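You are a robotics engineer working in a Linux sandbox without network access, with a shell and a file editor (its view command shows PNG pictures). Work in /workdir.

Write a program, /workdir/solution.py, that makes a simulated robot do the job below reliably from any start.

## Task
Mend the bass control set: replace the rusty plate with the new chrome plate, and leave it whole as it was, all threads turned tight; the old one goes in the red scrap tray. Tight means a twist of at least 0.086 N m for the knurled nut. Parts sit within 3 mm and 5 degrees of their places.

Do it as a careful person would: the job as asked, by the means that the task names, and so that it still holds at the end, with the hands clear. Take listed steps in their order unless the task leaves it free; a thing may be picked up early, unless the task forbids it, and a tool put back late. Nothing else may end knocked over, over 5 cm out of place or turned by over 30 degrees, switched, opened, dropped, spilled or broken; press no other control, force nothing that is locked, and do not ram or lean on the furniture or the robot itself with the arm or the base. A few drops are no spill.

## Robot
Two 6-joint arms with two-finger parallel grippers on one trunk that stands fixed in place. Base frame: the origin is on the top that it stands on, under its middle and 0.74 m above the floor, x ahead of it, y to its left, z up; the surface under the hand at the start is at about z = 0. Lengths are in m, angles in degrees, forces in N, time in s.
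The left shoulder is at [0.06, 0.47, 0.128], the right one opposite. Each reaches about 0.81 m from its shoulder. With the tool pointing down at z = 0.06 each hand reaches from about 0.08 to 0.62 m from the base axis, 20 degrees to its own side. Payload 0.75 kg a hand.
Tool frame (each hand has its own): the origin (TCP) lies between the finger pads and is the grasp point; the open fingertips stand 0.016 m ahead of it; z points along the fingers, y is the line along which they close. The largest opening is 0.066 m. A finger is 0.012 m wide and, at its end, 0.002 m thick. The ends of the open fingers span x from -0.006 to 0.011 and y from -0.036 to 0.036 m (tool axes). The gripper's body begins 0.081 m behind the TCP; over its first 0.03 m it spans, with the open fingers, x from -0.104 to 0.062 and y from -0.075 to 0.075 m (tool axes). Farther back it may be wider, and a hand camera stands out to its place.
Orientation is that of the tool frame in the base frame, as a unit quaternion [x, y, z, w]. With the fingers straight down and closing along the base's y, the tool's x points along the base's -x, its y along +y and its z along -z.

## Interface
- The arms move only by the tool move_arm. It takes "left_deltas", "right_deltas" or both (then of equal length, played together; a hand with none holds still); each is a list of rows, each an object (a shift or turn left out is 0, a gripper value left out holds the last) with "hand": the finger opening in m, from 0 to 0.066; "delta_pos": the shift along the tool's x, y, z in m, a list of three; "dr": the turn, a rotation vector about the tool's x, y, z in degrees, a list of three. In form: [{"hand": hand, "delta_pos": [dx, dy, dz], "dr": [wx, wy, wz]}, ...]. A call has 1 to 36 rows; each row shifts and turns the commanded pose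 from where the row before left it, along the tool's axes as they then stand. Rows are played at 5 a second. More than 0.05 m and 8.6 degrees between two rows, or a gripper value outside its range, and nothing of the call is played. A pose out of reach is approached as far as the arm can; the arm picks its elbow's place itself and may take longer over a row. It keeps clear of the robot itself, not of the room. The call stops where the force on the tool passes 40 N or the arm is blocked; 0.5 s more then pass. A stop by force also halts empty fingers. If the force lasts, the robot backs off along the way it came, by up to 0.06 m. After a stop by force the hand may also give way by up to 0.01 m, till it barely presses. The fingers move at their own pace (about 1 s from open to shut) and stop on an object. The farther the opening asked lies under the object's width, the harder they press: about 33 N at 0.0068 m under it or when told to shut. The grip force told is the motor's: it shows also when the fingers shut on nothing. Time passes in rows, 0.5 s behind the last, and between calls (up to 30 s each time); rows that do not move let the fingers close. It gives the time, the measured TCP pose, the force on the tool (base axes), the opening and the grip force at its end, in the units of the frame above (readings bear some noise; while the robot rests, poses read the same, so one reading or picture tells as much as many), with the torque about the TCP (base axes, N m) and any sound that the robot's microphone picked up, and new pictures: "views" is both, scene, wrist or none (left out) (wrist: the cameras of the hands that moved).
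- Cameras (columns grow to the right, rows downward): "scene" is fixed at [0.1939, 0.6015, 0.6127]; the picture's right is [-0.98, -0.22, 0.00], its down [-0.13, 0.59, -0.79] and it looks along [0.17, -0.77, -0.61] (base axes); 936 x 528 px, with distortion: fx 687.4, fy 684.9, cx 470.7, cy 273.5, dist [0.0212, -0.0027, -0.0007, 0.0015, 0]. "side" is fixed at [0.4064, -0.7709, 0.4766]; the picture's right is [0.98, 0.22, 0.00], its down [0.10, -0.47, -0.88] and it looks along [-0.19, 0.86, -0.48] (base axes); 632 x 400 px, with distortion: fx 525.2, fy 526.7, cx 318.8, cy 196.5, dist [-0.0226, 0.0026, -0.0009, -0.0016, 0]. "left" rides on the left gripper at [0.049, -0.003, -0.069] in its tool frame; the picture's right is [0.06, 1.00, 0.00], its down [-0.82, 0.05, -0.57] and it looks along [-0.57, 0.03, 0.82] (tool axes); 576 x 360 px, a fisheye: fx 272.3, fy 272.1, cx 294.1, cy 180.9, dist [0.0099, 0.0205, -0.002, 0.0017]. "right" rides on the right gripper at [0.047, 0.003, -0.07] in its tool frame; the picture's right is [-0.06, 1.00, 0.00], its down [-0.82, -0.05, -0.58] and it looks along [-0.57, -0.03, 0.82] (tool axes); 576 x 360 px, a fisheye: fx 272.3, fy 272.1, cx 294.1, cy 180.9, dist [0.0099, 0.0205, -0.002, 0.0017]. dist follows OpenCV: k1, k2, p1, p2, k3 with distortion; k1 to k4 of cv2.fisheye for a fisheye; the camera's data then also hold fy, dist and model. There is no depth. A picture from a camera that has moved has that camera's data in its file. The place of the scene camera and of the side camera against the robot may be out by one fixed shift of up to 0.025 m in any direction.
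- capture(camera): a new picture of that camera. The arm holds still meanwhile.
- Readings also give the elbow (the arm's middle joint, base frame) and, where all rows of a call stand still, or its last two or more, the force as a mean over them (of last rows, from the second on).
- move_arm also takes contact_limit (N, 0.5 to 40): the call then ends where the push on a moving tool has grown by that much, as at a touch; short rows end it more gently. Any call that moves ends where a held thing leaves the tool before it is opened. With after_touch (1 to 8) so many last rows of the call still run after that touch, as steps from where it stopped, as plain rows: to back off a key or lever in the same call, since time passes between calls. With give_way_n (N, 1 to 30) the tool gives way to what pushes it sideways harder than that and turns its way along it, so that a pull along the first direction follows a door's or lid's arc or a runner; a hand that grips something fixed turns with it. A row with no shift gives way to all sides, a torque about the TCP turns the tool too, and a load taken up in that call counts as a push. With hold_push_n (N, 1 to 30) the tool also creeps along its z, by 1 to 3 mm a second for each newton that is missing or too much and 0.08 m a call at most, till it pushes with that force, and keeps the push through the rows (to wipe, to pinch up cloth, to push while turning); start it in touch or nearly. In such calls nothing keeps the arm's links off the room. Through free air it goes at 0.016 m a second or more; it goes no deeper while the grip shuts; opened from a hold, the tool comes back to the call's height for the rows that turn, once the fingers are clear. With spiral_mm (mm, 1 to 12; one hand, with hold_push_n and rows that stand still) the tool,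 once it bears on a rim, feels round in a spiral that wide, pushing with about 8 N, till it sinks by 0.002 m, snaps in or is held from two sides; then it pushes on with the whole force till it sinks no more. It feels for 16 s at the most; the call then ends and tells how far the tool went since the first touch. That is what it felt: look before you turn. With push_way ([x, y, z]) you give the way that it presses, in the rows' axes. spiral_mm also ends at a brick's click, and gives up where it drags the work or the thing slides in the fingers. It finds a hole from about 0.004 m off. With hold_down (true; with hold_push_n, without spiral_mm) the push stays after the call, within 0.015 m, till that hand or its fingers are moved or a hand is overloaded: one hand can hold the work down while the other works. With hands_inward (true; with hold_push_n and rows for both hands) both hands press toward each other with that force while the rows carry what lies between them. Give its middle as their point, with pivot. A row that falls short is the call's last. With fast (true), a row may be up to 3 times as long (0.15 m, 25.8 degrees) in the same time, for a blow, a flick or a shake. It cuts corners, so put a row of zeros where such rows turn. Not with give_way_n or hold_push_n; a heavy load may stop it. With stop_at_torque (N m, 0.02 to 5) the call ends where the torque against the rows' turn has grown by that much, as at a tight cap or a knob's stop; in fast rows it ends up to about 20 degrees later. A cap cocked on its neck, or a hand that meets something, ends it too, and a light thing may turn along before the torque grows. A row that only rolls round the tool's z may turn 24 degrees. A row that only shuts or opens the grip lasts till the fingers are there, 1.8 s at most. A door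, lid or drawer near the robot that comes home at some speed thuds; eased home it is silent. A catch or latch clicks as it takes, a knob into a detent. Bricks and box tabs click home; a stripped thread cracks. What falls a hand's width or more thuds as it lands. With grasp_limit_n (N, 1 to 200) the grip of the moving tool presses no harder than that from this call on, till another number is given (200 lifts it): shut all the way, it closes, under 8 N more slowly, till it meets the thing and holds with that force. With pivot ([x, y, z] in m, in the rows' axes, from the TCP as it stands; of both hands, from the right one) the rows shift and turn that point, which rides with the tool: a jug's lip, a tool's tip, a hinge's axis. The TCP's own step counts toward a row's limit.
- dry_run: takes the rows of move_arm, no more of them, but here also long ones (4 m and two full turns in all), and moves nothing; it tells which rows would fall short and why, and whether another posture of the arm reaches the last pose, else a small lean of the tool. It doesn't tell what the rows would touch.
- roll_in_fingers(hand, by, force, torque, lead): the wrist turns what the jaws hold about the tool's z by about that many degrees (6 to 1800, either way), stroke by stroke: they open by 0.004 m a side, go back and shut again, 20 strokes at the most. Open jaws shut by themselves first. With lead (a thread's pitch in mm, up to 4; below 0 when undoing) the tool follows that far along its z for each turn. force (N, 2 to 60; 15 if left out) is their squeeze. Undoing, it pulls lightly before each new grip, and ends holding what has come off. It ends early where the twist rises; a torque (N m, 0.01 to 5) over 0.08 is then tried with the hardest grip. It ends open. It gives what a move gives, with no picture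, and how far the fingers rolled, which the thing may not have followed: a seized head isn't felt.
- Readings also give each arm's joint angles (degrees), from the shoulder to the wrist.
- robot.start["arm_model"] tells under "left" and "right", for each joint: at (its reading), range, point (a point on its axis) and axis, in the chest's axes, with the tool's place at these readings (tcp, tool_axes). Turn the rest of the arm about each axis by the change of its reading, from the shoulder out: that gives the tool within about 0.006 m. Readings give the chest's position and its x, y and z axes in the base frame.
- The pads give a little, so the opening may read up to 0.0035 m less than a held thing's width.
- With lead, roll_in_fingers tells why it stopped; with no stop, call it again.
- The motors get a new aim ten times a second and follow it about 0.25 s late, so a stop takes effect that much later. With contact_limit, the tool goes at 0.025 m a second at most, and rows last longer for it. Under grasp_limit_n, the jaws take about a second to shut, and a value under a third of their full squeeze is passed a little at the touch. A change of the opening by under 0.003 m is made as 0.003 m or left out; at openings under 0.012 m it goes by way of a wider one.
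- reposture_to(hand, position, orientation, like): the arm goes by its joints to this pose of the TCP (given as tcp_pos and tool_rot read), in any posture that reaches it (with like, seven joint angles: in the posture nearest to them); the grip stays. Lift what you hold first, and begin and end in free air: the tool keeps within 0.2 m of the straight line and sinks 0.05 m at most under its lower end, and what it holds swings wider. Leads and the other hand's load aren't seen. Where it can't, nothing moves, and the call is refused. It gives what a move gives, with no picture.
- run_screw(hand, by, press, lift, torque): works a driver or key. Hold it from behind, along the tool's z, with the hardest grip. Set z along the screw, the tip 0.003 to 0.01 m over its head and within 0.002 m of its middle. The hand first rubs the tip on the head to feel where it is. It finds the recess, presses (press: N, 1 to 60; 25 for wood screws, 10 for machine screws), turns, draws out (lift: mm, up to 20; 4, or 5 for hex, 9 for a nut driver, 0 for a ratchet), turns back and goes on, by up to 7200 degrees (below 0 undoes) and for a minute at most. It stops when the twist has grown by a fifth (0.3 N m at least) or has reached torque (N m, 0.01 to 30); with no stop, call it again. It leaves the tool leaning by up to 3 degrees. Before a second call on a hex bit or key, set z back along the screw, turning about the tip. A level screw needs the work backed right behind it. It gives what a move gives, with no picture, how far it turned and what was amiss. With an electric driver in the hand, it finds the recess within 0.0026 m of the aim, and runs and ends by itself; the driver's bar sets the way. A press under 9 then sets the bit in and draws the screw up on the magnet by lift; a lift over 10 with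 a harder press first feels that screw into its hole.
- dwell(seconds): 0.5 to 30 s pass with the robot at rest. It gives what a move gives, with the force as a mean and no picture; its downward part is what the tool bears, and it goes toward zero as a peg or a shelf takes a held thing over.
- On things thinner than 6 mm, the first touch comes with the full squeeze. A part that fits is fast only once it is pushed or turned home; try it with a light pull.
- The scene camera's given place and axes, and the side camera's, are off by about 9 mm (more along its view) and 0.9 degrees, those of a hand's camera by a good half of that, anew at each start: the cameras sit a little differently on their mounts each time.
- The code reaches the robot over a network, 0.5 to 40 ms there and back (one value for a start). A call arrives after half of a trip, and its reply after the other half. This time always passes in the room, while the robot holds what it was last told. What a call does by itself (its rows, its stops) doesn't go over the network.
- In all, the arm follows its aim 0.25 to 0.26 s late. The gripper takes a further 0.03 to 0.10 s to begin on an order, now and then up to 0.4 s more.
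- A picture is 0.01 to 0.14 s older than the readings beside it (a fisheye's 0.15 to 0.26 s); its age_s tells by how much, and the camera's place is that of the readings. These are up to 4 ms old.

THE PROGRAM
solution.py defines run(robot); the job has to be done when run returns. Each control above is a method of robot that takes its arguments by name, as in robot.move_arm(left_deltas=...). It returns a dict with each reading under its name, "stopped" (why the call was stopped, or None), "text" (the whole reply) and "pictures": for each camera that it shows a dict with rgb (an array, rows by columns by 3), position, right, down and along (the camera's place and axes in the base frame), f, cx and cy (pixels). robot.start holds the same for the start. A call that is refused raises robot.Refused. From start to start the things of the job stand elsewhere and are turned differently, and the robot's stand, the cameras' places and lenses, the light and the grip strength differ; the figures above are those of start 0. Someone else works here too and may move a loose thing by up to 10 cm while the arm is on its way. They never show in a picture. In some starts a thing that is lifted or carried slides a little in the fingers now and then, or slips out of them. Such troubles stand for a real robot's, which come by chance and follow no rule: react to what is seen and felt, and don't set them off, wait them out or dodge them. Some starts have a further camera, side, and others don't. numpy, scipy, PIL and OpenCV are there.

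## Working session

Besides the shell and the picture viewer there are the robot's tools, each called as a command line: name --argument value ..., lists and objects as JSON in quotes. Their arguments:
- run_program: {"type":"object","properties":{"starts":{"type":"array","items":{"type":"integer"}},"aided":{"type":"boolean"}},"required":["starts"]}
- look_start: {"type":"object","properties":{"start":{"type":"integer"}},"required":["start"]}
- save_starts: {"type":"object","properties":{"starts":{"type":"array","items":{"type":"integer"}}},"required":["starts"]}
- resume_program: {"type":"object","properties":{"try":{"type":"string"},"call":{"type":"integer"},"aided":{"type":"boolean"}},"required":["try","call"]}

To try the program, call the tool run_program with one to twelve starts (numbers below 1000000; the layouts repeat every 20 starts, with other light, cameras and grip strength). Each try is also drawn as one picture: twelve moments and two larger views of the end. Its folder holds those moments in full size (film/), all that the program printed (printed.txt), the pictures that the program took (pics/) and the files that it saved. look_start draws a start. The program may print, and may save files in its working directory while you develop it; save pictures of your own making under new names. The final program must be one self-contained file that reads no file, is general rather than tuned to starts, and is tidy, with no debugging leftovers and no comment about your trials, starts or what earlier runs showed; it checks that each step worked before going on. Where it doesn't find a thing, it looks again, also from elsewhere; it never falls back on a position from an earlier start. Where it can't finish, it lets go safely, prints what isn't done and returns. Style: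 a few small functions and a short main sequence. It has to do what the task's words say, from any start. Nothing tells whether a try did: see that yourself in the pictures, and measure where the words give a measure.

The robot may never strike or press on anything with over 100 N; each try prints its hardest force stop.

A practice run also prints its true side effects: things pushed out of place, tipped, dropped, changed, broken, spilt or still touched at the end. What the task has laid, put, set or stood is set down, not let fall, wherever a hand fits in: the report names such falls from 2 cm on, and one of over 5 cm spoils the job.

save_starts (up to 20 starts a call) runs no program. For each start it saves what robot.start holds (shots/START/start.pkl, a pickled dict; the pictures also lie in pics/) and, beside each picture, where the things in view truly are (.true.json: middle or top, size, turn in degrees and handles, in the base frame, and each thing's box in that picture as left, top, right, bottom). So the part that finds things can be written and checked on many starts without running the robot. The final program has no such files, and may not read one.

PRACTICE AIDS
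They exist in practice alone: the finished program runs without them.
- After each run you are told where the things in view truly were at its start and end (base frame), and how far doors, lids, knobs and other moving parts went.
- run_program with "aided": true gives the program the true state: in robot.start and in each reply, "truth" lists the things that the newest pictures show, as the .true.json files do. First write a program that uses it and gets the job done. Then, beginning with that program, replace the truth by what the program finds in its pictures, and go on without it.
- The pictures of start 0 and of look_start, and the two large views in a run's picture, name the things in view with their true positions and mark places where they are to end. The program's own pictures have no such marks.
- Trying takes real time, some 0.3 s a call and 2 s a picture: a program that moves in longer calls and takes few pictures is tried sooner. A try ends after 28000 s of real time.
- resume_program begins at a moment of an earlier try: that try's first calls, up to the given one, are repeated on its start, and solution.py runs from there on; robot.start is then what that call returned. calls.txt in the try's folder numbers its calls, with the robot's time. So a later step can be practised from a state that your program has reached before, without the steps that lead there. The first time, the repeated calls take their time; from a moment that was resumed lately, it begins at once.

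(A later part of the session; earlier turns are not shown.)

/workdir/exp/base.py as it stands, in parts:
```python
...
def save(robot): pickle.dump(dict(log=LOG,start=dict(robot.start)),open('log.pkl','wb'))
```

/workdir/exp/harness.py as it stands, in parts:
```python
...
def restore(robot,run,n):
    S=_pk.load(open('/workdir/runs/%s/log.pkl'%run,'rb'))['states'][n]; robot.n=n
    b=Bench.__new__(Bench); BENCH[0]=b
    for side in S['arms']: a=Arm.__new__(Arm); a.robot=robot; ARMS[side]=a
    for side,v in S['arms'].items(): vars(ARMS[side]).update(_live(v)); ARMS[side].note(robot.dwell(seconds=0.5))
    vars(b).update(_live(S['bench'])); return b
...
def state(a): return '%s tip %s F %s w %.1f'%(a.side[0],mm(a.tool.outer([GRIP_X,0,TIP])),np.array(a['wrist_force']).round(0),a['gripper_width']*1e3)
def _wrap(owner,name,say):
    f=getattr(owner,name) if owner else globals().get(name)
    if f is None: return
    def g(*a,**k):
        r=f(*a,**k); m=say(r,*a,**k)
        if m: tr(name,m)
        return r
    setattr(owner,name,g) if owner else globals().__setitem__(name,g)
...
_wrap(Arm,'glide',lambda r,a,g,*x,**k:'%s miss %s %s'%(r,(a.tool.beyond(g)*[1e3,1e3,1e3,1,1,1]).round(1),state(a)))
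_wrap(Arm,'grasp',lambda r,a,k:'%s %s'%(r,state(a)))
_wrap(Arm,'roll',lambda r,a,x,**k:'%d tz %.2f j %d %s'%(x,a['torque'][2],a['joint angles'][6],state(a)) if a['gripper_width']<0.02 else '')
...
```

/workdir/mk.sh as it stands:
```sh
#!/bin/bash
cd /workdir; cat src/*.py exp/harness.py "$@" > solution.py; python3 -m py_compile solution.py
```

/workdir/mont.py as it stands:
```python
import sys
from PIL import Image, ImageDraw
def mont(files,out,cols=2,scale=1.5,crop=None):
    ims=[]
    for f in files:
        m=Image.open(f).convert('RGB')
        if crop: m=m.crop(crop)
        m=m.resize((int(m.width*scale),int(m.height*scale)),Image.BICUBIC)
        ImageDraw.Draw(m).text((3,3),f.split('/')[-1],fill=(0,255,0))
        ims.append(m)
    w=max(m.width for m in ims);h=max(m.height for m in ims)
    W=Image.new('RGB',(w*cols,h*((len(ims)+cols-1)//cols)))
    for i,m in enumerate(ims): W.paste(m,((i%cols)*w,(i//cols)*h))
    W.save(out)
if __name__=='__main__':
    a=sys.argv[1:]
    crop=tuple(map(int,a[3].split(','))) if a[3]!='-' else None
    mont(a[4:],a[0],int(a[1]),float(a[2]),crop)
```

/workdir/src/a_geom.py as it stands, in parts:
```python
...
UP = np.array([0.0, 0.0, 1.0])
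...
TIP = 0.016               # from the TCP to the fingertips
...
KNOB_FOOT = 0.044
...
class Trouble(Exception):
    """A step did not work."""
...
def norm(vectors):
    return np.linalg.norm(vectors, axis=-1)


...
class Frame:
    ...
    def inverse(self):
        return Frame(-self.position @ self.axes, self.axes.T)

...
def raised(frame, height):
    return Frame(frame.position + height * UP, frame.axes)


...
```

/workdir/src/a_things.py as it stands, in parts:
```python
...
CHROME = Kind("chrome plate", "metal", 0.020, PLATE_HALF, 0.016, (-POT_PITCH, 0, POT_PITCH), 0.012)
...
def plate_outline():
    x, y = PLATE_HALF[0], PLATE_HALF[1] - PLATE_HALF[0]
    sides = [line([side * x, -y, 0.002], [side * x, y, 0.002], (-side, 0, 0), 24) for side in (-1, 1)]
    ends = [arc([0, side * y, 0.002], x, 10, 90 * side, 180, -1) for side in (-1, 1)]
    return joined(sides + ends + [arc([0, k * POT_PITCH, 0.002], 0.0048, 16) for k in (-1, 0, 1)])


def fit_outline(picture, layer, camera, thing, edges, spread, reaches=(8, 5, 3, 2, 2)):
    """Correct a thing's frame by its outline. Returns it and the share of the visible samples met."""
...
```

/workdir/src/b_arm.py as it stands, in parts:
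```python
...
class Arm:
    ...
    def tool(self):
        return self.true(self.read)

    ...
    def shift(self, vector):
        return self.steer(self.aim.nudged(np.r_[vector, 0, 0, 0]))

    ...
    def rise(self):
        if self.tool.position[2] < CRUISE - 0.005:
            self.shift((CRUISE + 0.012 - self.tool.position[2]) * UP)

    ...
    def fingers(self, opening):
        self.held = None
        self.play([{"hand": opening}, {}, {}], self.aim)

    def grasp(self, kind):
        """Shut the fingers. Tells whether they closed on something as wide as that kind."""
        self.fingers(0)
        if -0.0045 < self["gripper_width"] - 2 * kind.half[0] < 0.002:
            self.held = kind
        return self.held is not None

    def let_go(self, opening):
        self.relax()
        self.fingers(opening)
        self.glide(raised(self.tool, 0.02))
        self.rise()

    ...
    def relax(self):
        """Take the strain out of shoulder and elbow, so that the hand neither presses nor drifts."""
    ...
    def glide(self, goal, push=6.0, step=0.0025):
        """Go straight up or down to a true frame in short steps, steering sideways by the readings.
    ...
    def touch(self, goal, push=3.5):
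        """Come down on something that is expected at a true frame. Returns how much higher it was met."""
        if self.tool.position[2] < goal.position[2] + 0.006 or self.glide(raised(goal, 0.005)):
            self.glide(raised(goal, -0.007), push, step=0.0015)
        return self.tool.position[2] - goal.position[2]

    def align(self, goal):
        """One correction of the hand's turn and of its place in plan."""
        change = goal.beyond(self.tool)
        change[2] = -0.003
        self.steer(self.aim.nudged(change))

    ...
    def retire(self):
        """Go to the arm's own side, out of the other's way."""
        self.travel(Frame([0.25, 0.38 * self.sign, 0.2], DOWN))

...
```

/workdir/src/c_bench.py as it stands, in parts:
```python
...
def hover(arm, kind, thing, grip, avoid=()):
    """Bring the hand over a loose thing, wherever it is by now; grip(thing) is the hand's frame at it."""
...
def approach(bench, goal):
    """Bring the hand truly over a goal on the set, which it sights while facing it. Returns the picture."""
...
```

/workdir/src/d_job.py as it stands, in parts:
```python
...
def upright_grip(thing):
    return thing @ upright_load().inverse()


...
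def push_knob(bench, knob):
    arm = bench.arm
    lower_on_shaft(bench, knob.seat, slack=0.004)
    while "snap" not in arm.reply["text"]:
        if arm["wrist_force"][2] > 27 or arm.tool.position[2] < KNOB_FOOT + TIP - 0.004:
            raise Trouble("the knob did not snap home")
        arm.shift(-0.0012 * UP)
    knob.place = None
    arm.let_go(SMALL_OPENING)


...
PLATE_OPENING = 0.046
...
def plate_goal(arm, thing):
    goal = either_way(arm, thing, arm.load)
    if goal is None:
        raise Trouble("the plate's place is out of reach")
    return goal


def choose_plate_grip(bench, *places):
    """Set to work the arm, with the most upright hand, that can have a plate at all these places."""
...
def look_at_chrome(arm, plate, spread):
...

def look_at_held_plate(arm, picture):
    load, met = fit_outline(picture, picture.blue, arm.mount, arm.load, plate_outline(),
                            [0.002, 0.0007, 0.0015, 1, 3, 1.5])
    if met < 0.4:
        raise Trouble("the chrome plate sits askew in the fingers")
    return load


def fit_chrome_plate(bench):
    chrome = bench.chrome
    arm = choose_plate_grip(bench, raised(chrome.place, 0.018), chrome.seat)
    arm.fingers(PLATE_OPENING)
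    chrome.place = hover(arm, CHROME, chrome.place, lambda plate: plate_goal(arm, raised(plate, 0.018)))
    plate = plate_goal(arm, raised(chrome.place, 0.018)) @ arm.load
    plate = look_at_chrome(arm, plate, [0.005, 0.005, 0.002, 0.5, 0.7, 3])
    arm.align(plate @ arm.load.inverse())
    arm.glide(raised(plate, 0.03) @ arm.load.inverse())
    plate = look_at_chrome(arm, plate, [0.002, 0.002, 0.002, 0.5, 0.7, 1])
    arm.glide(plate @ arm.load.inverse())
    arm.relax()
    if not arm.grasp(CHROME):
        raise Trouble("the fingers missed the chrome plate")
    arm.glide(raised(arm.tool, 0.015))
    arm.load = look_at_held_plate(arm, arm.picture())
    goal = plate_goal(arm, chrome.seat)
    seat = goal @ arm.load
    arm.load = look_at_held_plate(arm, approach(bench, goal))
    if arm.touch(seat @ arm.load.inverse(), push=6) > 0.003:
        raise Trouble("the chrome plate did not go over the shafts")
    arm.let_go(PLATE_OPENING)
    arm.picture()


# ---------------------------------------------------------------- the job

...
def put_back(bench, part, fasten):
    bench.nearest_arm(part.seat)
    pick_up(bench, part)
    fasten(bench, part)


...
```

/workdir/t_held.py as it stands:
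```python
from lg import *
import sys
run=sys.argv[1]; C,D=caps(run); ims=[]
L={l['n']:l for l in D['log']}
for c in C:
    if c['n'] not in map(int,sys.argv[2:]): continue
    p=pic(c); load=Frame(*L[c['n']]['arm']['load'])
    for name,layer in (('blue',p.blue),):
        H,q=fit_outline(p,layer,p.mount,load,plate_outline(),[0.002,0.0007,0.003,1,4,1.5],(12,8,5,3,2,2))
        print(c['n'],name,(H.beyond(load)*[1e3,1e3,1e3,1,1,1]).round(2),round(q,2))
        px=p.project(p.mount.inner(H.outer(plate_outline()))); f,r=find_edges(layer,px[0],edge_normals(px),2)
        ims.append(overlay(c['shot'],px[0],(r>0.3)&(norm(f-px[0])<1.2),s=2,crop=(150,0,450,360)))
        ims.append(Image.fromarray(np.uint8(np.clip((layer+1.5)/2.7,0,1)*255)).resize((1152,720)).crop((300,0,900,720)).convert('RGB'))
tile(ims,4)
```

View /workdir/pics/m1.png

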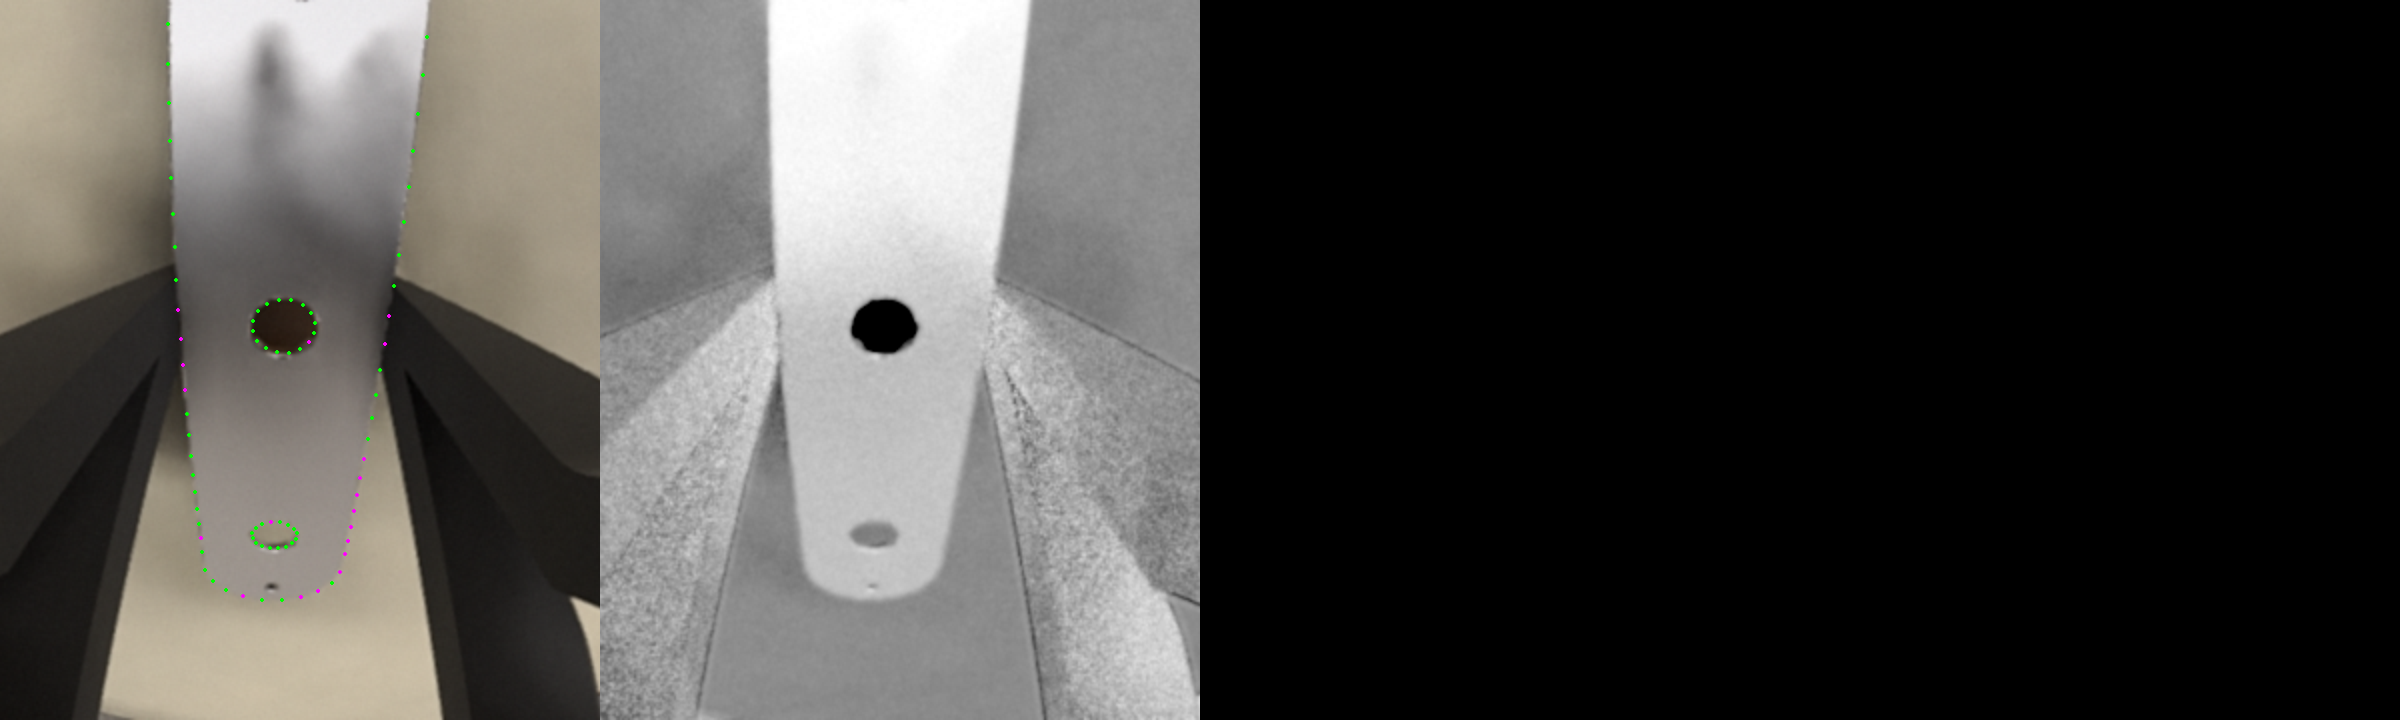

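```bash
cd /workdir && sed -i 's/return found, (rise > 0.3) \& picture.shows(found)/return found, (rise > 0.18) \& picture.shows(found)/' src/a_things.py && sed -i 's/(r>0.3)/(r>0.18)/' t_held.py && python3 t_held.py runs/026_start1 896 902 && python3 -c "
from PIL import Image
im=Image.open('/workdir/pics/m1.png'); im.resize((im.width*2//3,im.height*2//3)).save('/workdir/pics/m1.png')"
```

```text
896 blue [-0.27  0.   -0.06  0.98 -0.28 -0.81] 0.83
902 blue [ 0.51 -0.08 -0.86 -0.1   0.53 -0.08] 0.45
```

View /workdir/pics/m1.png

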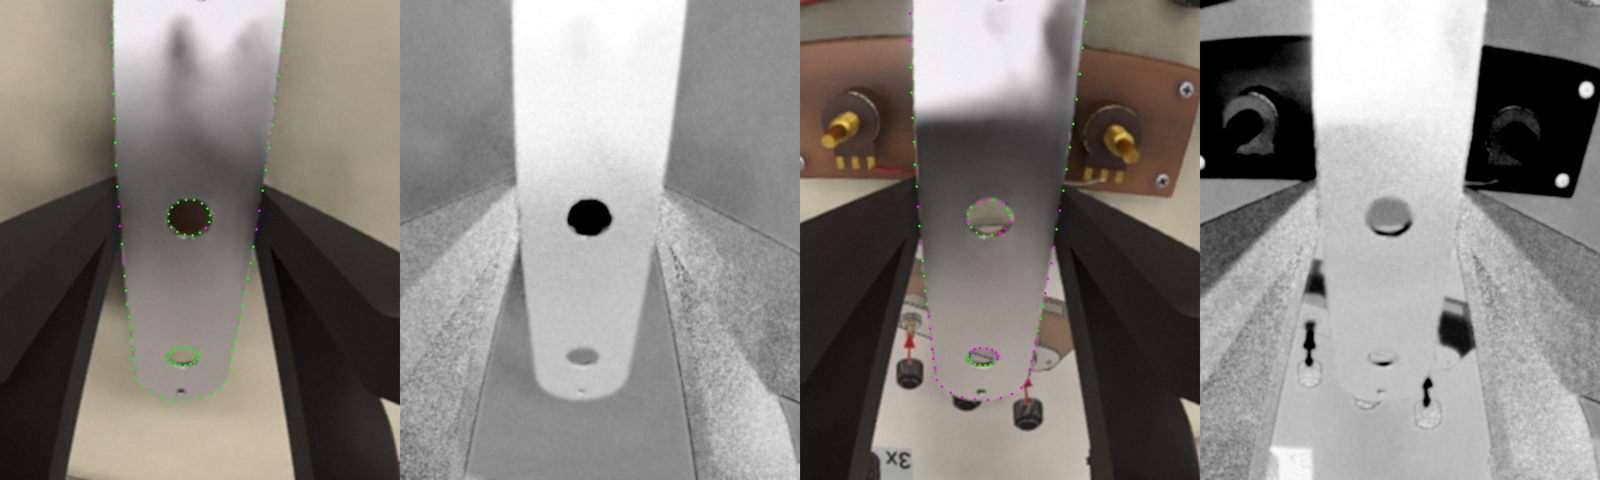

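```bash
cd /workdir && head -3 runs/026_start1/calls.txt | cut -c1-150; tail -2 runs/026_start1/calls.txt | cut -c1-150; python3 - <<'EOF'
import re
s=open('src/d_job.py').read()
a=s.index('def look_at_held_plate'); b=s.index('# ---------------------------------------------------------------- the job')
s=s[:a]+'''def look_at_held_plate(arm):
    picture = arm.picture()
    load, met = fit_outline(picture, picture.blue, arm.mount, arm.load, plate_outline(),
                            [0.002, 0.0007, 0.003, 1, 4, 1.5], (12, 8, 5, 3, 2, 2))
    if met < 0.3:
        raise Trouble("the chrome plate sits askew in the fingers")
    return load


def take_chrome_plate(bench):
    chrome = bench.chrome
    arm = choose_plate_grip(bench, raised(chrome.place, 0.018), chrome.seat)
    arm.fingers(PLATE_OPENING)
    chrome.place = hover(arm, CHROME, chrome.place, lambda plate: plate_goal(arm, raised(plate, 0.018)))
    plate = plate_goal(arm, raised(chrome.place, 0.018)) @ arm.load
    plate = look_at_chrome(arm, plate, [0.005, 0.005, 0.002, 0.5, 0.7, 3])
    arm.align(plate @ arm.load.inverse())
    arm.glide(raised(plate, 0.03) @ arm.load.inverse())
    plate = look_at_chrome(arm, plate, [0.002, 0.002, 0.002, 0.5, 0.7, 1])
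    arm.glide(plate @ arm.load.inverse())
    arm.relax()
    if not arm.grasp(CHROME):
        raise Trouble("the fingers missed the chrome plate")
    arm.glide(raised(arm.tool, 0.015))
    arm.load = look_at_held_plate(arm)


def seat_chrome_plate(bench):
    arm = bench.arm
    seat = plate_goal(arm, bench.chrome.seat) @ arm.load
    arm.rise()
    arm.shift([min(seat.position[0] - arm.tool.position[0], 0), 0, 0])
    for _ in range(3):
        approach(bench, seat @ arm.load.inverse())
        arm.touch(seat @ arm.load.inverse(), push=6)
        arm.load = look_at_held_plate(arm)
        if (arm.tool @ arm.load).position[2] < seat.position[2] + 0.003:
            arm.let_go(PLATE_OPENING)
            arm.picture()
            return
        arm.glide(raised(arm.tool, 0.02))
    raise Trouble("the chrome plate did not go over the shafts")


def fit_chrome_plate(bench):
    take_chrome_plate(bench)
    seat_chrome_plate(bench)


'''+s[b:]
open('src/d_job.py','w').write(s)
EOF
cat > exp/x2.py <<'EOF'

def main(robot):
    bench=restore(robot,'026_start1',834)
    fit_chrome_plate(bench)
    for nut in reversed(bench.nuts):
        put_back(bench, nut, drive_nut)
    for knob in bench.knobs:
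        put_back(bench, knob, push_knob)
    bench.arm.retire()
EOF
./mk.sh exp/x2.py
```

```text
1 1.4 s move_arm
2 2.9 s move_arm
3 3.9 s dwell
903 940.7 s move_arm
904 941.5 s move_arm
```

resume_program --try "026_start1" --call 834

```text
start 1: the program ran to its end; ended at 1022 s after 170 calls; force stops 0; side effects: cp plate is still touched; picture: runs/027_start1/film.png
truly, at the start (base frame, m): chrome plate middle [0.405, 0.202, 0.019], turned 32.0 degrees; knurled nut middle [0.316, 0.062, 0.039], turned -90.0 degrees; dome knob middle [0.316, 0.062, 0.053], turned -90.0 degrees; knurled nut middle [0.316, 0.01, 0.039], turned -90.0 degrees; dome knob middle [0.316, 0.01, 0.053], turned -90.0 degrees; knurled nut middle [0.316, -0.042, 0.039], turned -90.0 degrees; dome knob middle [0.316, -0.042, 0.053], turned -90.0 degrees; rusty plate middle [0.316, 0.01, 0.035], turned -90.0 degrees; red scrap tray top [0.223, -0.042, 0.004], turned 5.0 degrees; scrap tray middle [0.223, -0.042, 0.014], turned 5.0 degrees; plate rest middle [0.405, 0.202, 0.009], turned -58.0 degrees; leaflet middle [0.492, -0.111, 0.133], turned -82.0 degrees; keeper bar middle [0.301, -0.43, 0.018], turned -90.0 degrees; ferrite bar middle [0.246, -0.43, 0.018], turned -90.0 degrees
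truly, at the end (base frame, m): chrome plate middle [0.316, 0.008, 0.064], turned -91.0 degrees; knurled nut middle [0.262, 0.134, 0.003], turned 112.0 degrees; dome knob middle [0.31, 0.138, 0.009], turned -91.0 degrees; knurled nut middle [0.2, 0.09, 0.003], turned 110.0 degrees; dome knob middle [0.248, 0.095, 0.009], turned -65.0 degrees; knurled nut middle [0.31, -0.169, 0.003], turned -24.0 degrees; dome knob middle [0.314, -0.123, 0.009], turned -90.0 degrees; rusty plate middle [0.226, -0.043, 0.005], turned -85.0 degrees; red scrap tray top [0.223, -0.044, 0.004], turned 5.0 degrees; scrap tray middle [0.223, -0.044, 0.014], turned 5.0 degrees; ferrite bar middle [0.246, -0.43, 0.018], turned -90.0 degrees; keeper bar middle [0.301, -0.43, 0.018], turned -90.0 degrees; ribbed board middle [0.301, -0.43, 0.007], turned -90.0 degrees; leaflet middle [0.492, -0.111, 0.133], turned -82.0 degrees; keeper bar middle [0.356, -0.43, 0.018], turned -90.0 degrees; plate rest middle [0.405, 0.202, 0.009], turned -58.0 degrees
1004 fit_chrome_plate Trouble('the chrome plate did not go over the shafts')
END Trouble('the chrome plate did not go over the shafts')
calls 1004 real 55
```

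```bash
cd /workdir && cat runs/027_start1/trace.txt | cut -c1-200; ls runs/027_start1/pics/*.png | tail -7; python3 mont.py pics/m1.png 3 1 - $(ls runs/027_start1/pics/*.png | sort -t/ -k4 -n | tail -6)
```

```text
 836 >> fit_chrome_plate
 836   >> choose_plate_grip
 843   >> hover
 848     find chrome plate r30 [403.5 204.8   0. ] [  0.    0.  -55.6] d [  6. -10.] s 0.91
 853     find chrome plate r30 [403.5 204.8   0. ] [  0.    0.  -55.6] d [0. 0.] s 0.93
 856   fit_outline [404.5 206.   17.4] [ -0.6   0.5 -56. ] d [ 0.9  1.3 -0.6 -0.3  0.7 -0.3] q 0.92
 856   correct l [-1.  -0.2 -2.   0.2 -5.8 -0.  -0.7]
 869   glide True miss [ 0.2  0.2  0.1  0.   0.  -0.1] l tip [404.7 206.2  41.1] F [ 2. -2.  4.] w 45.9
 871   fit_outline [404.6 207.6  18.2] [ -0.1  -0.1 -55.5] d [ 0.1  1.6  0.2 -0.1 -0.   0.5] q 0.94
 871   correct l [-1.  -0.3 -2.2  0.4 -5.8 -0.  -0.7]
 880   glide True miss [ 0.2  0.5  0.4  0.1 -0.1 -0.3] l tip [404.8 208.1  11.4] F [ 2. -2.  4.] w 45.9
 885   grasp True l tip [404.7 207.9  10.9] F [ 1. -0.  0.] w 31.1
 895   glide True miss [ 0.1  0.  -0.6  0.8  1.1  0.1] l tip [404.5 208.1  25.3] F [ 0.  0. -7.] w 31.1
 897   fit_outline [ 2.8 -0.   9. ] [ 0.4 -0.4 89.5] d [-0.2 -0.   0.   0.5  0.  -0.5] q 0.90
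 900   >> approach
 904     fit_base [16 32 32] d [ 1.3  1.  -0.6 -0.6  0.7  0. ]
 904     correct l [ 0.3  0.7 -2.8 -0.2 -5.   0.  -0.7]
 921   glide False miss [-0.  -0.1  2.8 -0.2 -0.2 -0.6] l tip [319.7  22.8  34.8] F [ 1. -1. 13.] w 31.1
 923   fit_outline [ 4.  -0.   7.7] [-1.6 -2.8 89.3] d [ 1.2 -0.  -1.3  0.3 -2.8 -0.3] q 0.68
 935   glide True miss [-0.6  0.2 -0.8  1.3  0.8 -0.3] l tip [319.4  23.6  51.7] F [-6. 10. -3.] w 31.1
 935   >> approach
 940     fit_base [14 32 30] d [-0.3 -0.7  0.2 -0.1 -0.1  0.1]
 940     correct l [ 0.   0.  -2.6 -0.3 -5.1 -0.2 -1. ]
 956   glide False miss [ 0.1 -0.1  4.8 -0.5 -0.4 -0.3] l tip [319.9  21.9  35.4] F [ 2. -3.  9.] w 31.1
 958   fit_outline [ 4.1 -0.   7.8] [-0.7 -2.5 89.4] d [0.1 0.  0.1 0.4 0.8 0.2] q 0.73
 969   glide True miss [-0.3 -0.1 -0.6  1.1  0.4 -0.1] l tip [319.5  22.1  54.9] F [-8. 13. -3.] w 31.1
 969   >> approach
 974     fit_base [15 32 32] d [ 0.2  0.2  0.1 -0.1 -0.   0. ]
 974     correct l [ 0.2  0.2 -2.5 -0.4 -5.1 -0.2 -1. ]
 990   glide False miss [ 0.4 -0.1  4.7 -0.7 -0.6 -0.8] l tip [320.4  21.6  35.4] F [ 5. -8. 12.] w 31.1
 992   fit_outline [ 4.2 -0.   7.8] [ 0.2 -1.8 89.5] d [0.1 0.  0.  0.2 1.  0.1] q 0.70
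1004   glide True miss [-0.4 -0.4 -0.4  1.3  0.8 -0.1] l tip [319.8  21.6  55.1] F [-6.  9. -4.] w 31.1
1004   !! fit_chrome_plate Trouble('the chrome plate did not go over the shafts')
runs/027_start1/pics/908_left.png
runs/027_start1/pics/911_left.png
runs/027_start1/pics/926_left.png
runs/027_start1/pics/953_left.png
runs/027_start1/pics/960_left.png
runs/027_start1/pics/979_left.png
runs/027_start1/pics/996_left.png
```

View /workdir/pics/m1.png

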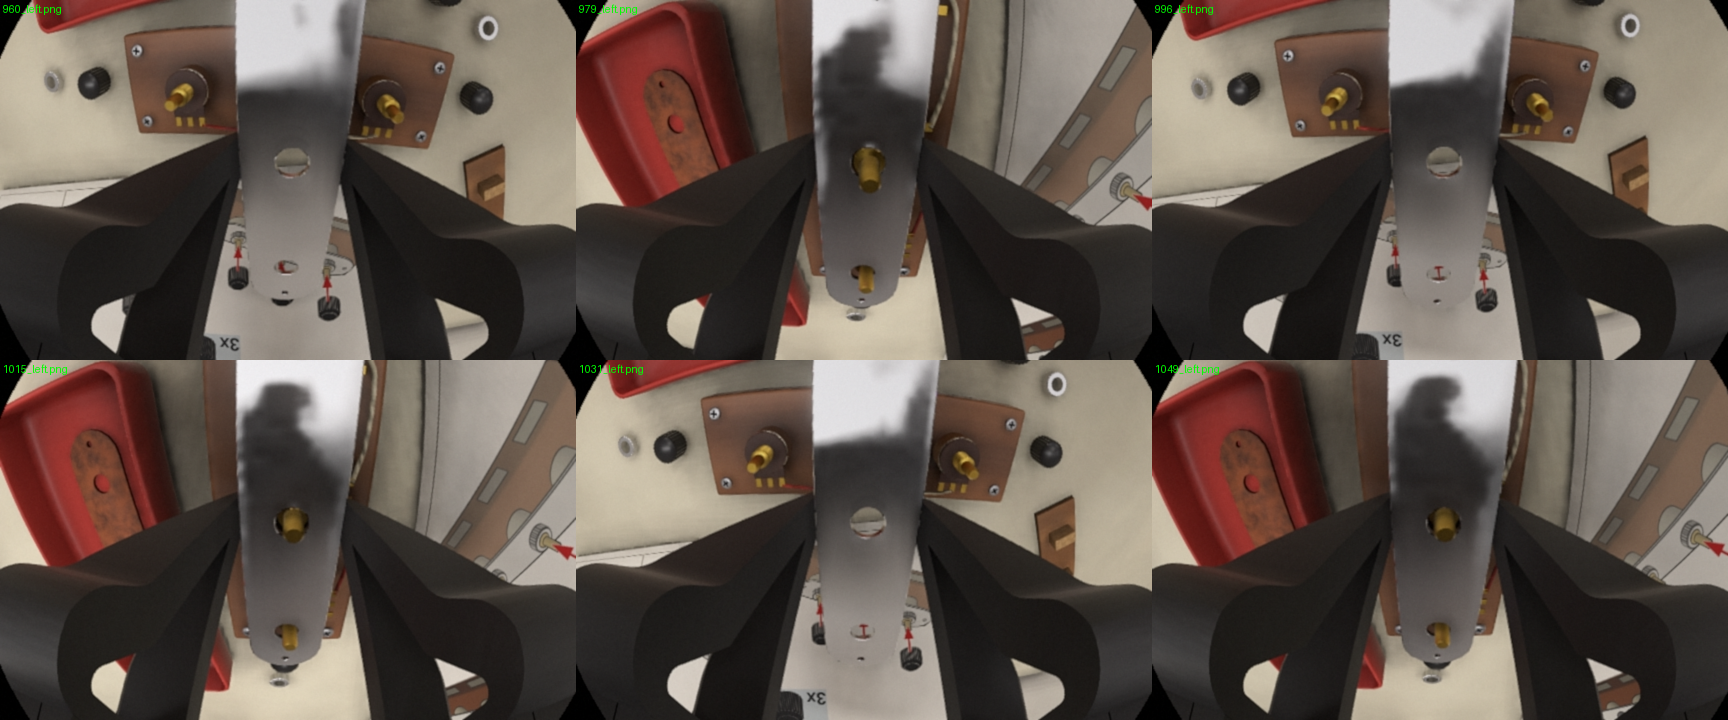

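```bash
cd /workdir && python3 - <<'EOF'
s=open('src/d_job.py').read()
a=s.index('def look_at_held_plate'); b=s.index('def take_chrome_plate')
s=s[:a]+'''def look_at_held_plate(arm, picture):
    load, met = fit_outline(picture, picture.blue, arm.mount, arm.load, plate_outline(),
                            [0.002, 0.0007, 0.003, 1, 4, 1.5], (12, 8, 5, 3, 2, 2))
    if met < 0.3:
        raise Trouble("the chrome plate sits askew in the fingers")
    return load


'''+s[b:]
s=s.replace("arm.load = look_at_held_plate(arm)\n\n","arm.load = look_at_held_plate(arm, arm.picture())\n\n",1)
a=s.index('def seat_chrome_plate'); b=s.index('def fit_chrome_plate')
s=s[:a]+'''def seat_chrome_plate(bench):
    arm = bench.arm
    seat = plate_goal(arm, bench.chrome.seat) @ arm.load
    arm.rise()
    arm.shift([min(seat.position[0] - arm.tool.position[0], 0), 0, 0])
    load = look_at_held_plate(arm, approach(bench, seat @ arm.load.inverse()))
    if norm(load.position - arm.load.position) > 0.0014:
        arm.load = load
    goal = seat @ arm.load.inverse()
    arm.glide(raised(goal, 0.012))
    if arm.tool.position[2] > goal.position[2] + 0.02:
        raise Trouble("the chrome plate did not go over the shafts")
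    arm.press(goal.position[2] - 0.001, push=13)
    arm.let_go(PLATE_OPENING)
    picture = approach(bench, upright_grip(bench.base))
    seen, met = fit_outline(picture, picture.blue, arm.tool @ arm.mount, seat, plate_outline(),
                            [0.001, 0.001, 0.004, 3, 3, 1], (12, 8, 5, 3, 2, 2))
    if met < 0.4 or norm(seen.position - seat.position) > 0.003:
        raise Trouble("the chrome plate does not lie on the pots")


'''+s[b:]
a=s.index('    while "snap" not in'); b=s.index('    knob.place = None')
s=s[:a]+'''    if "snap" not in arm.reply["text"]:
        arm.press(KNOB_FOOT + TIP - 0.004, push=22)
    if "snap" not in arm.reply["text"]:
        raise Trouble("the knob did not snap home")
'''+s[b:]
open('src/d_job.py','w').write(s)
s=open('src/b_arm.py').read()
s=s.replace('''    def align(self, goal):''','''    def press(self, height, push):
        """Go down unsteered, so that a taper can centre the hand: to a height, a push or a snap."""
        for _ in range(40):
            self.shift(-0.0012 * UP)
            if self.tool.position[2] < height or self["wrist_force"][2] > self.drag + push or "snap" in self.reply["text"]:
                return

    def align(self, goal):''')
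open('src/b_arm.py','w').write(s)
s=open('exp/harness.py').read()
s=s.replace("_wrap(Arm,'grasp'","_wrap(Arm,'press',lambda r,a,h,*x,**k:'dz %.1f %s'%((a.tool.position[2]-h)*1e3,state(a)))\n_wrap(Arm,'grasp'")
open('exp/harness.py','w').write(s)
EOF
./mk.sh exp/x2.py
```

```text
(no output)
```

resume_program --try "026_start1" --call 834

```text
start 1: the program ran to its end; ended at 1213 s after 354 calls; force stops 0; side effects: cp nut1 is still touched; picture: runs/028_start1/film.png
truly, at the start (base frame, m): chrome plate middle [0.405, 0.202, 0.019], turned 32.0 degrees; knurled nut middle [0.316, 0.062, 0.039], turned -90.0 degrees; dome knob middle [0.316, 0.062, 0.053], turned -90.0 degrees; knurled nut middle [0.316, 0.01, 0.039], turned -90.0 degrees; dome knob middle [0.316, 0.01, 0.053], turned -90.0 degrees; knurled nut middle [0.316, -0.042, 0.039], turned -90.0 degrees; dome knob middle [0.316, -0.042, 0.053], turned -90.0 degrees; rusty plate middle [0.316, 0.01, 0.035], turned -90.0 degrees; red scrap tray top [0.223, -0.042, 0.004], turned 5.0 degrees; scrap tray middle [0.223, -0.042, 0.014], turned 5.0 degrees; plate rest middle [0.405, 0.202, 0.009], turned -58.0 degrees; leaflet middle [0.492, -0.111, 0.133], turned -82.0 degrees; keeper bar middle [0.301, -0.43, 0.018], turned -90.0 degrees; ferrite bar middle [0.246, -0.43, 0.018], turned -90.0 degrees
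truly, at the end (base frame, m): chrome plate middle [0.316, 0.01, 0.035], turned -91.0 degrees; knurled nut middle [0.316, 0.062, 0.039], turned 149.0 degrees; dome knob middle [0.31, 0.138, 0.009], turned -91.0 degrees; knurled nut middle [0.317, 0.012, 0.074], turned -173.0 degrees; dome knob middle [0.195, 0.17, 0.009], turned -62.0 degrees; knurled nut middle [0.31, -0.169, 0.003], turned -24.0 degrees; dome knob middle [0.314, -0.123, 0.009], turned -90.0 degrees; rusty plate middle [0.226, -0.043, 0.005], turned -85.0 degrees; red scrap tray top [0.223, -0.044, 0.004], turned 5.0 degrees; scrap tray middle [0.223, -0.044, 0.014], turned 5.0 degrees; ferrite bar middle [0.246, -0.43, 0.018], turned -90.0 degrees; keeper bar middle [0.301, -0.43, 0.018], turned -90.0 degrees; ribbed board middle [0.301, -0.43, 0.007], turned -90.0 degrees; leaflet middle [0.492, -0.111, 0.133], turned -82.0 degrees; keeper bar middle [0.356, -0.43, 0.018], turned -90.0 degrees; plate rest middle [0.405, 0.202, 0.009], turned -58.0 degrees
1188 drive_nut Trouble('the nut sits askew in the fingers')
END Trouble('the nut sits askew in the fingers')
calls 1188 real 113
```

```bash
cd /workdir && sed -n '14,200p' runs/028_start1/trace.txt | cut -c1-170; python3 mont.py pics/m1.png 3 1 - $(ls runs/028_start1/pics/*.png | sort -t/ -k4 -n | tail -9)
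```

```text
 899   fit_outline [ 3.3 -0.1  8.8] [ 0.4 -0.9 89.3] d [ 0.3 -0.1 -0.2  0.8 -0.3 -0.7] q 0.92
 902   >> approach
 906     fit_base [17 32 29] d [ 1.3  1.1 -0.4 -0.7  0.5  0.1]
 906     correct l [ 0.1  0.7 -2.6 -0.3 -5.2  0.  -0.8]
 908   fit_outline [ 3.7 -0.1  8. ] [ 0.5 -1.  89.3] d [ 0.4 -0.  -0.8  0.1  0.  -0.1] q 0.46
 921   glide True miss [ 0.1  0.9 -0.8 -0.4 -0.2 -1.1] l tip [320.   23.3  38. ] F [ 2. -4.  3.] w 31.1
 937   press dz 5.1 l tip [320.1  22.4  30.8] F [ 2. -4. 17.] w 31.1
 952   glide True miss [ 0.5 -0.5  0.1  0.6  0.4 -0.2] l tip [322.4  19.9  50.9] F [-1.  2. -6.] w 46.2
 953   >> approach
 957     fit_base [35 24 27] d [-0.3  0.2  0.2 -0.1 -0.2 -0.1]
 957     correct l [-0.2  0.9 -2.4 -0.4 -5.4 -0.  -0.7]
 958   fit_outline [318.1  21.5  36.2] [   8.3   -7.8 -178.8] d [-1.4 -1.2  2.2 -4.9 -5.4 -0.5] q 0.74
 958 >> put_back nut74.7
 958   >> pick_up nut74.7
 959     >> hover
 963       find nut r30 [263.2 145.2   0. ] [0.  0.  1.9] d [ 0.  -0.8] s 0.71
 978     glide True miss [-0.6 -0.8  0.2 -0.3 -0.4 -0.2] l tip [262.6 144.3  35.1] F [-0. -1.  3.] w 34.0
 980     find nut r8 [263.2 146.    0. ] [0.  0.  1.9] d [0.  0.8] s 0.79
 980     fit_outline [263.4 145.5  -0. ] [-0.  -0.   1.9] d [ 0.3 -0.5 -0.  -0.  -0.   0. ] q 0.65
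 989     glide True miss [ 0.2 -0.  -0.4 -0.5 -0.3 -0. ] l tip [263.7 145.4   4.5] F [-0. -1.  4.] w 34.0
 993     glide False miss [-0.1  0.3  7.  -0.5 -0.3 -0. ] l tip [263.4 145.7  -0.1] F [0. 1. 8.] w 34.4
 998     grasp True l tip [264.  145.5  -0.1] F [-0.  2.  0.] w 14.8
1005     glide True miss [-0.7 -0.3 -0.7  0.7  0.7  0. ] l tip [263.1 145.3   9.3] F [-0.  1. -6.] w 14.8
1007     fit_outline [ 2.7 -0.1 16. ] [0. 0. 0.] d [-0.3 -0.1  0.   0.   0.   0. ] q 0.75
1007   >> drive_nut nut74.7
1007     >> approach
1012       fit_base [31 20 27] d [-0.3 -0.   0.8  0.7  0.  -0.5]
1012       correct l [-0.5  0.8 -1.6  0.3 -5.4 -0.1 -0.3]
1013       roll -77 tz -0.10 j 131 l tip [316.2  75.2  81.2] F [ 5. -8.  2.] w 14.8
1014     fit_outline [ 3.2 -0.4 16. ] [ 0.  0. -0.] d [ 0.6 -0.3 -0.   0.  -0.  -0. ] q 0.43
1027     glide True miss [ 0.2  0.9  0.2 -0.7 -0.4  0.2] l tip [318.5  75.1  46.2] F [ 1. -2.  4.] w 14.8
1030     glide False miss [ 0.3 -0.5  8.  -0.8 -0.3  0.2] l tip [318.5  73.7  42. ] F [ 2. -4.  8.] w 14.8
1031     roll 270 tz 0.09 j -137 l tip [319.2  74.3  41.2] F [ 6. -7.  8.] w 14.8
1039     grasp True l tip [318.3  73.   37.5] F [  8. -11.   0.] w 14.8
1040     roll 270 tz 0.09 j -138 l tip [319.7  74.1  37.4] F [  8. -11.   0.] w 14.8
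1044     grasp True l tip [318.5  73.9  37.2] F [ 4. -8.  1.] w 14.8
1045     roll 270 tz 0.10 j -138 l tip [318.8  74.3  37.5] F [  9. -12.   0.] w 14.8
1049     grasp True l tip [318.7  74.4  37.8] F [ 4. -6.  0.] w 14.8
1050     roll 270 tz 0.10 j -138 l tip [318.6  74.2  37.5] F [ 6. -9.  0.] w 14.8
1054     grasp True l tip [318.7  74.2  37.1] F [  8. -11.   1.] w 14.8
1055     roll 270 tz 0.12 j -138 l tip [318.5  74.3  37.3] F [  7. -12.   0.] w 14.8
1059     grasp True l tip [318.8  74.   38. ] F [  7. -10.  -1.] w 14.8
1060     roll 270 tz 0.11 j -138 l tip [318.6  74.3  38. ] F [  6. -10.   0.] w 14.8
1064     grasp True l tip [318.7  74.8  37.7] F [  8. -10.  -1.] w 14.8
1065     roll 270 tz 0.14 j -138 l tip [317.8  74.3  37.8] F [ 4. -8. -0.] w 14.8
1069     grasp True l tip [318.8  75.2  37.7] F [  9. -11.   0.] w 14.8
1070     roll 10 tz 0.14 j 121 l tip [319.1  75.3  37.6] F [ 4. -7.  0.] w 14.8
1071     roll 10 tz 0.10 j 111 l tip [319.4  75.2  37.7] F [ 2. -3. -1.] w 14.8
1072     roll 10 tz 0.16 j 101 l tip [319.5  75.1  37.7] F [ 3. -3. -1.] w 14.8
1073     roll 10 tz 0.09 j 91 l tip [319.6  74.9  37.7] F [ 0. -1. -2.] w 14.8
1074     roll 10 tz 0.10 j 81 l tip [319.8  74.6  37.6] F [-1.  0. -2.] w 14.8
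1075     roll 10 tz 0.14 j 71 l tip [319.9  74.3  37.7] F [-4.  3. -5.] w 14.8
1076     roll 10 tz 0.15 j 61 l tip [319.9  74.3  37.7] F [-2.  2. -4.] w 14.8
1077     roll 10 tz 0.16 j 51 l tip [320.1  74.   37.6] F [-4.  4. -4.] w 14.8
1078     roll 10 tz 0.11 j 41 l tip [319.8  73.8  37.8] F [-3.  3. -4.] w 14.8
1079     roll 10 tz 0.18 j 31 l tip [319.8  73.6  37.9] F [-4.  4. -4.] w 14.8
1080     roll 10 tz 0.11 j 21 l tip [319.6  73.5  37.8] F [-3.  2. -4.] w 14.8
1081     roll 10 tz 0.16 j 11 l tip [319.5  73.4  37.8] F [-4.  3. -5.] w 14.8
1082     roll 10 tz 0.22 j 1 l tip [319.5  73.1  37.9] F [-4.  4. -4.] w 14.8
1083     roll 10 tz 0.13 j -8 l tip [319.3  73.1  38. ] F [-2. -1. -4.] w 14.8
1084     roll 10 tz 0.12 j -18 l tip [319.2  73.2  38.1] F [ 2. -3. -2.] w 14.8
1085     roll 10 tz 0.13 j -28 l tip [319.1  73.2  38.2] F [ 3. -5. -2.] w 14.8
1086     roll 10 tz 0.10 j -38 l tip [318.6  72.9  38.2] F [ 3. -7. -0.] w 14.8
1087     roll 10 tz 0.13 j -48 l tip [318.3  73.2  38.1] F [  6. -10.  -1.] w 14.8
1088     roll 10 tz 0.11 j -58 l tip [318.2  73.3  38.1] F [ 5. -8. -0.] w 14.8
1089     roll 10 tz 0.10 j -68 l tip [318.   73.4  38.1] F [ 4. -8. -0.] w 14.8
1090     roll 10 tz 0.07 j -78 l tip [317.9  73.5  38. ] F [  9. -13.  -0.] w 14.8
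1091     roll 10 tz 0.04 j -88 l tip [317.8  73.7  38. ] F [  8. -13.   0.] w 14.8
1092     roll 10 tz 0.13 j -98 l tip [317.6  73.9  38.1] F [ 4. -6.  0.] w 14.8
1093     roll 10 tz 0.14 j -108 l tip [317.6  73.9  38. ] F [  7. -13.   0.] w 14.8
1094     roll 10 tz 0.15 j -118 l tip [317.6  74.2  37.9] F [  8. -13.   0.] w 14.8
1095     roll 10 tz 0.16 j -128 l tip [317.6  74.5  37.7] F [  8. -11.   1.] w 14.8
1096     roll 10 tz 0.20 j -138 l tip [317.6  74.6  38.1] F [  6. -10.   0.] w 14.8
1097     roll 10 tz 0.26 j -148 l tip [317.5  74.7  38.1] F [  6. -10.   0.] w 14.8
1101     grasp True l tip [318.6  74.2  38.4] F [ 4. -8. -0.] w 15.2
1102     roll 10 tz 0.26 j 121 l tip [319.   75.   38.5] F [  7. -10.   0.] w 14.8
1103     roll 10 tz 0.25 j 111 l tip [319.4  75.   38.4] F [ 2. -5.  0.] w 14.8
1104     roll 10 tz 0.35 j 101 l tip [319.6  75.2  38.6] F [-1. -3. -1.] w 14.8
1107     torque_at_rest 0.203
1108     roll 10 tz 0.37 j 91 l tip [320.1  75.   38.6] F [ 2. -4.  0.] w 14.8
1111     torque_at_rest 0.243
1112     roll 10 tz 0.43 j 81 l tip [320.6  75.   38.6] F [ 0. -1. -1.] w 15.2
1115     torque_at_rest 0.347
1133     glide True miss [-0.1 -0.8 -0.5  1.   0.7 -0.4] l tip [319.1  76.7  58.3] F [-1.  0. -6.] w 26.3
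1134 >> put_back nut22.8
1134   >> pick_up nut22.8
1135     >> hover
1139       find nut r30 [202.7 106.3   0. ] [0.  0.  1.1] d [0.8 1.6] s 0.70
1153     glide True miss [ 0.8 -0.2  0.7 -0.4 -0.3  0.1] l tip [203.6 106.   35.6] F [ 2. -2.  4.] w 34.0
1155     find nut r8 [203.5 105.5   0. ] [0.  0.  1.1] d [ 0.8 -0.8] s 0.73
1155     fit_outline [203.4 105.4   0. ] [-0.  -0.   1.1] d [-0.  -0.1  0.  -0.  -0.   0. ] q 0.58
1164     glide True miss [-0.5  0.3  0.9 -0.5 -0.3 -0.1] l tip [203.  105.6   5.8] F [ 1. -0.  4.] w 34.0
1168     glide False miss [-0.1  0.1  8.1 -0.3 -0.3 -0.3] l tip [203.4 105.4   1. ] F [-0.  0.  8.] w 34.4
1173     grasp True l tip [203.6 103.2   1.6] F [-1. -1. -0.] w 14.8
1179     glide True miss [-0.4 -0.5 -0.2  0.6  0.5 -0.2] l tip [203.1 102.8  11.4] F [-2. -1. -6.] w 14.8
1181     fit_outline [ 3.3  0.  16. ] [-0.  0. -0.] d [ 0.3  0.  -0.  -0.   0.  -0. ] q 0.43
1181   >> drive_nut nut22.8
1181     >> approach
1186       fit_base [18 32 28] d [ 0.3 -0.3 -1.4 -0.4  0.3  0.4]
1186       correct l [-0.1  0.5 -3.  -0.2 -5.1  0.  -0.6]
1187       roll -74 tz -0.10 j 131 l tip [318.   23.9  76.3] F [ 5. -9.  1.] w 14.8
1188     fit_outline [ 3.7  0.3 16. ] [-0.  0. -0.] d [ 0.4  0.3 -0.  -0.  -0.  -0. ] q 0.36
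1188     !! drive_nut Trouble('the nut sits askew in the fingers')
```

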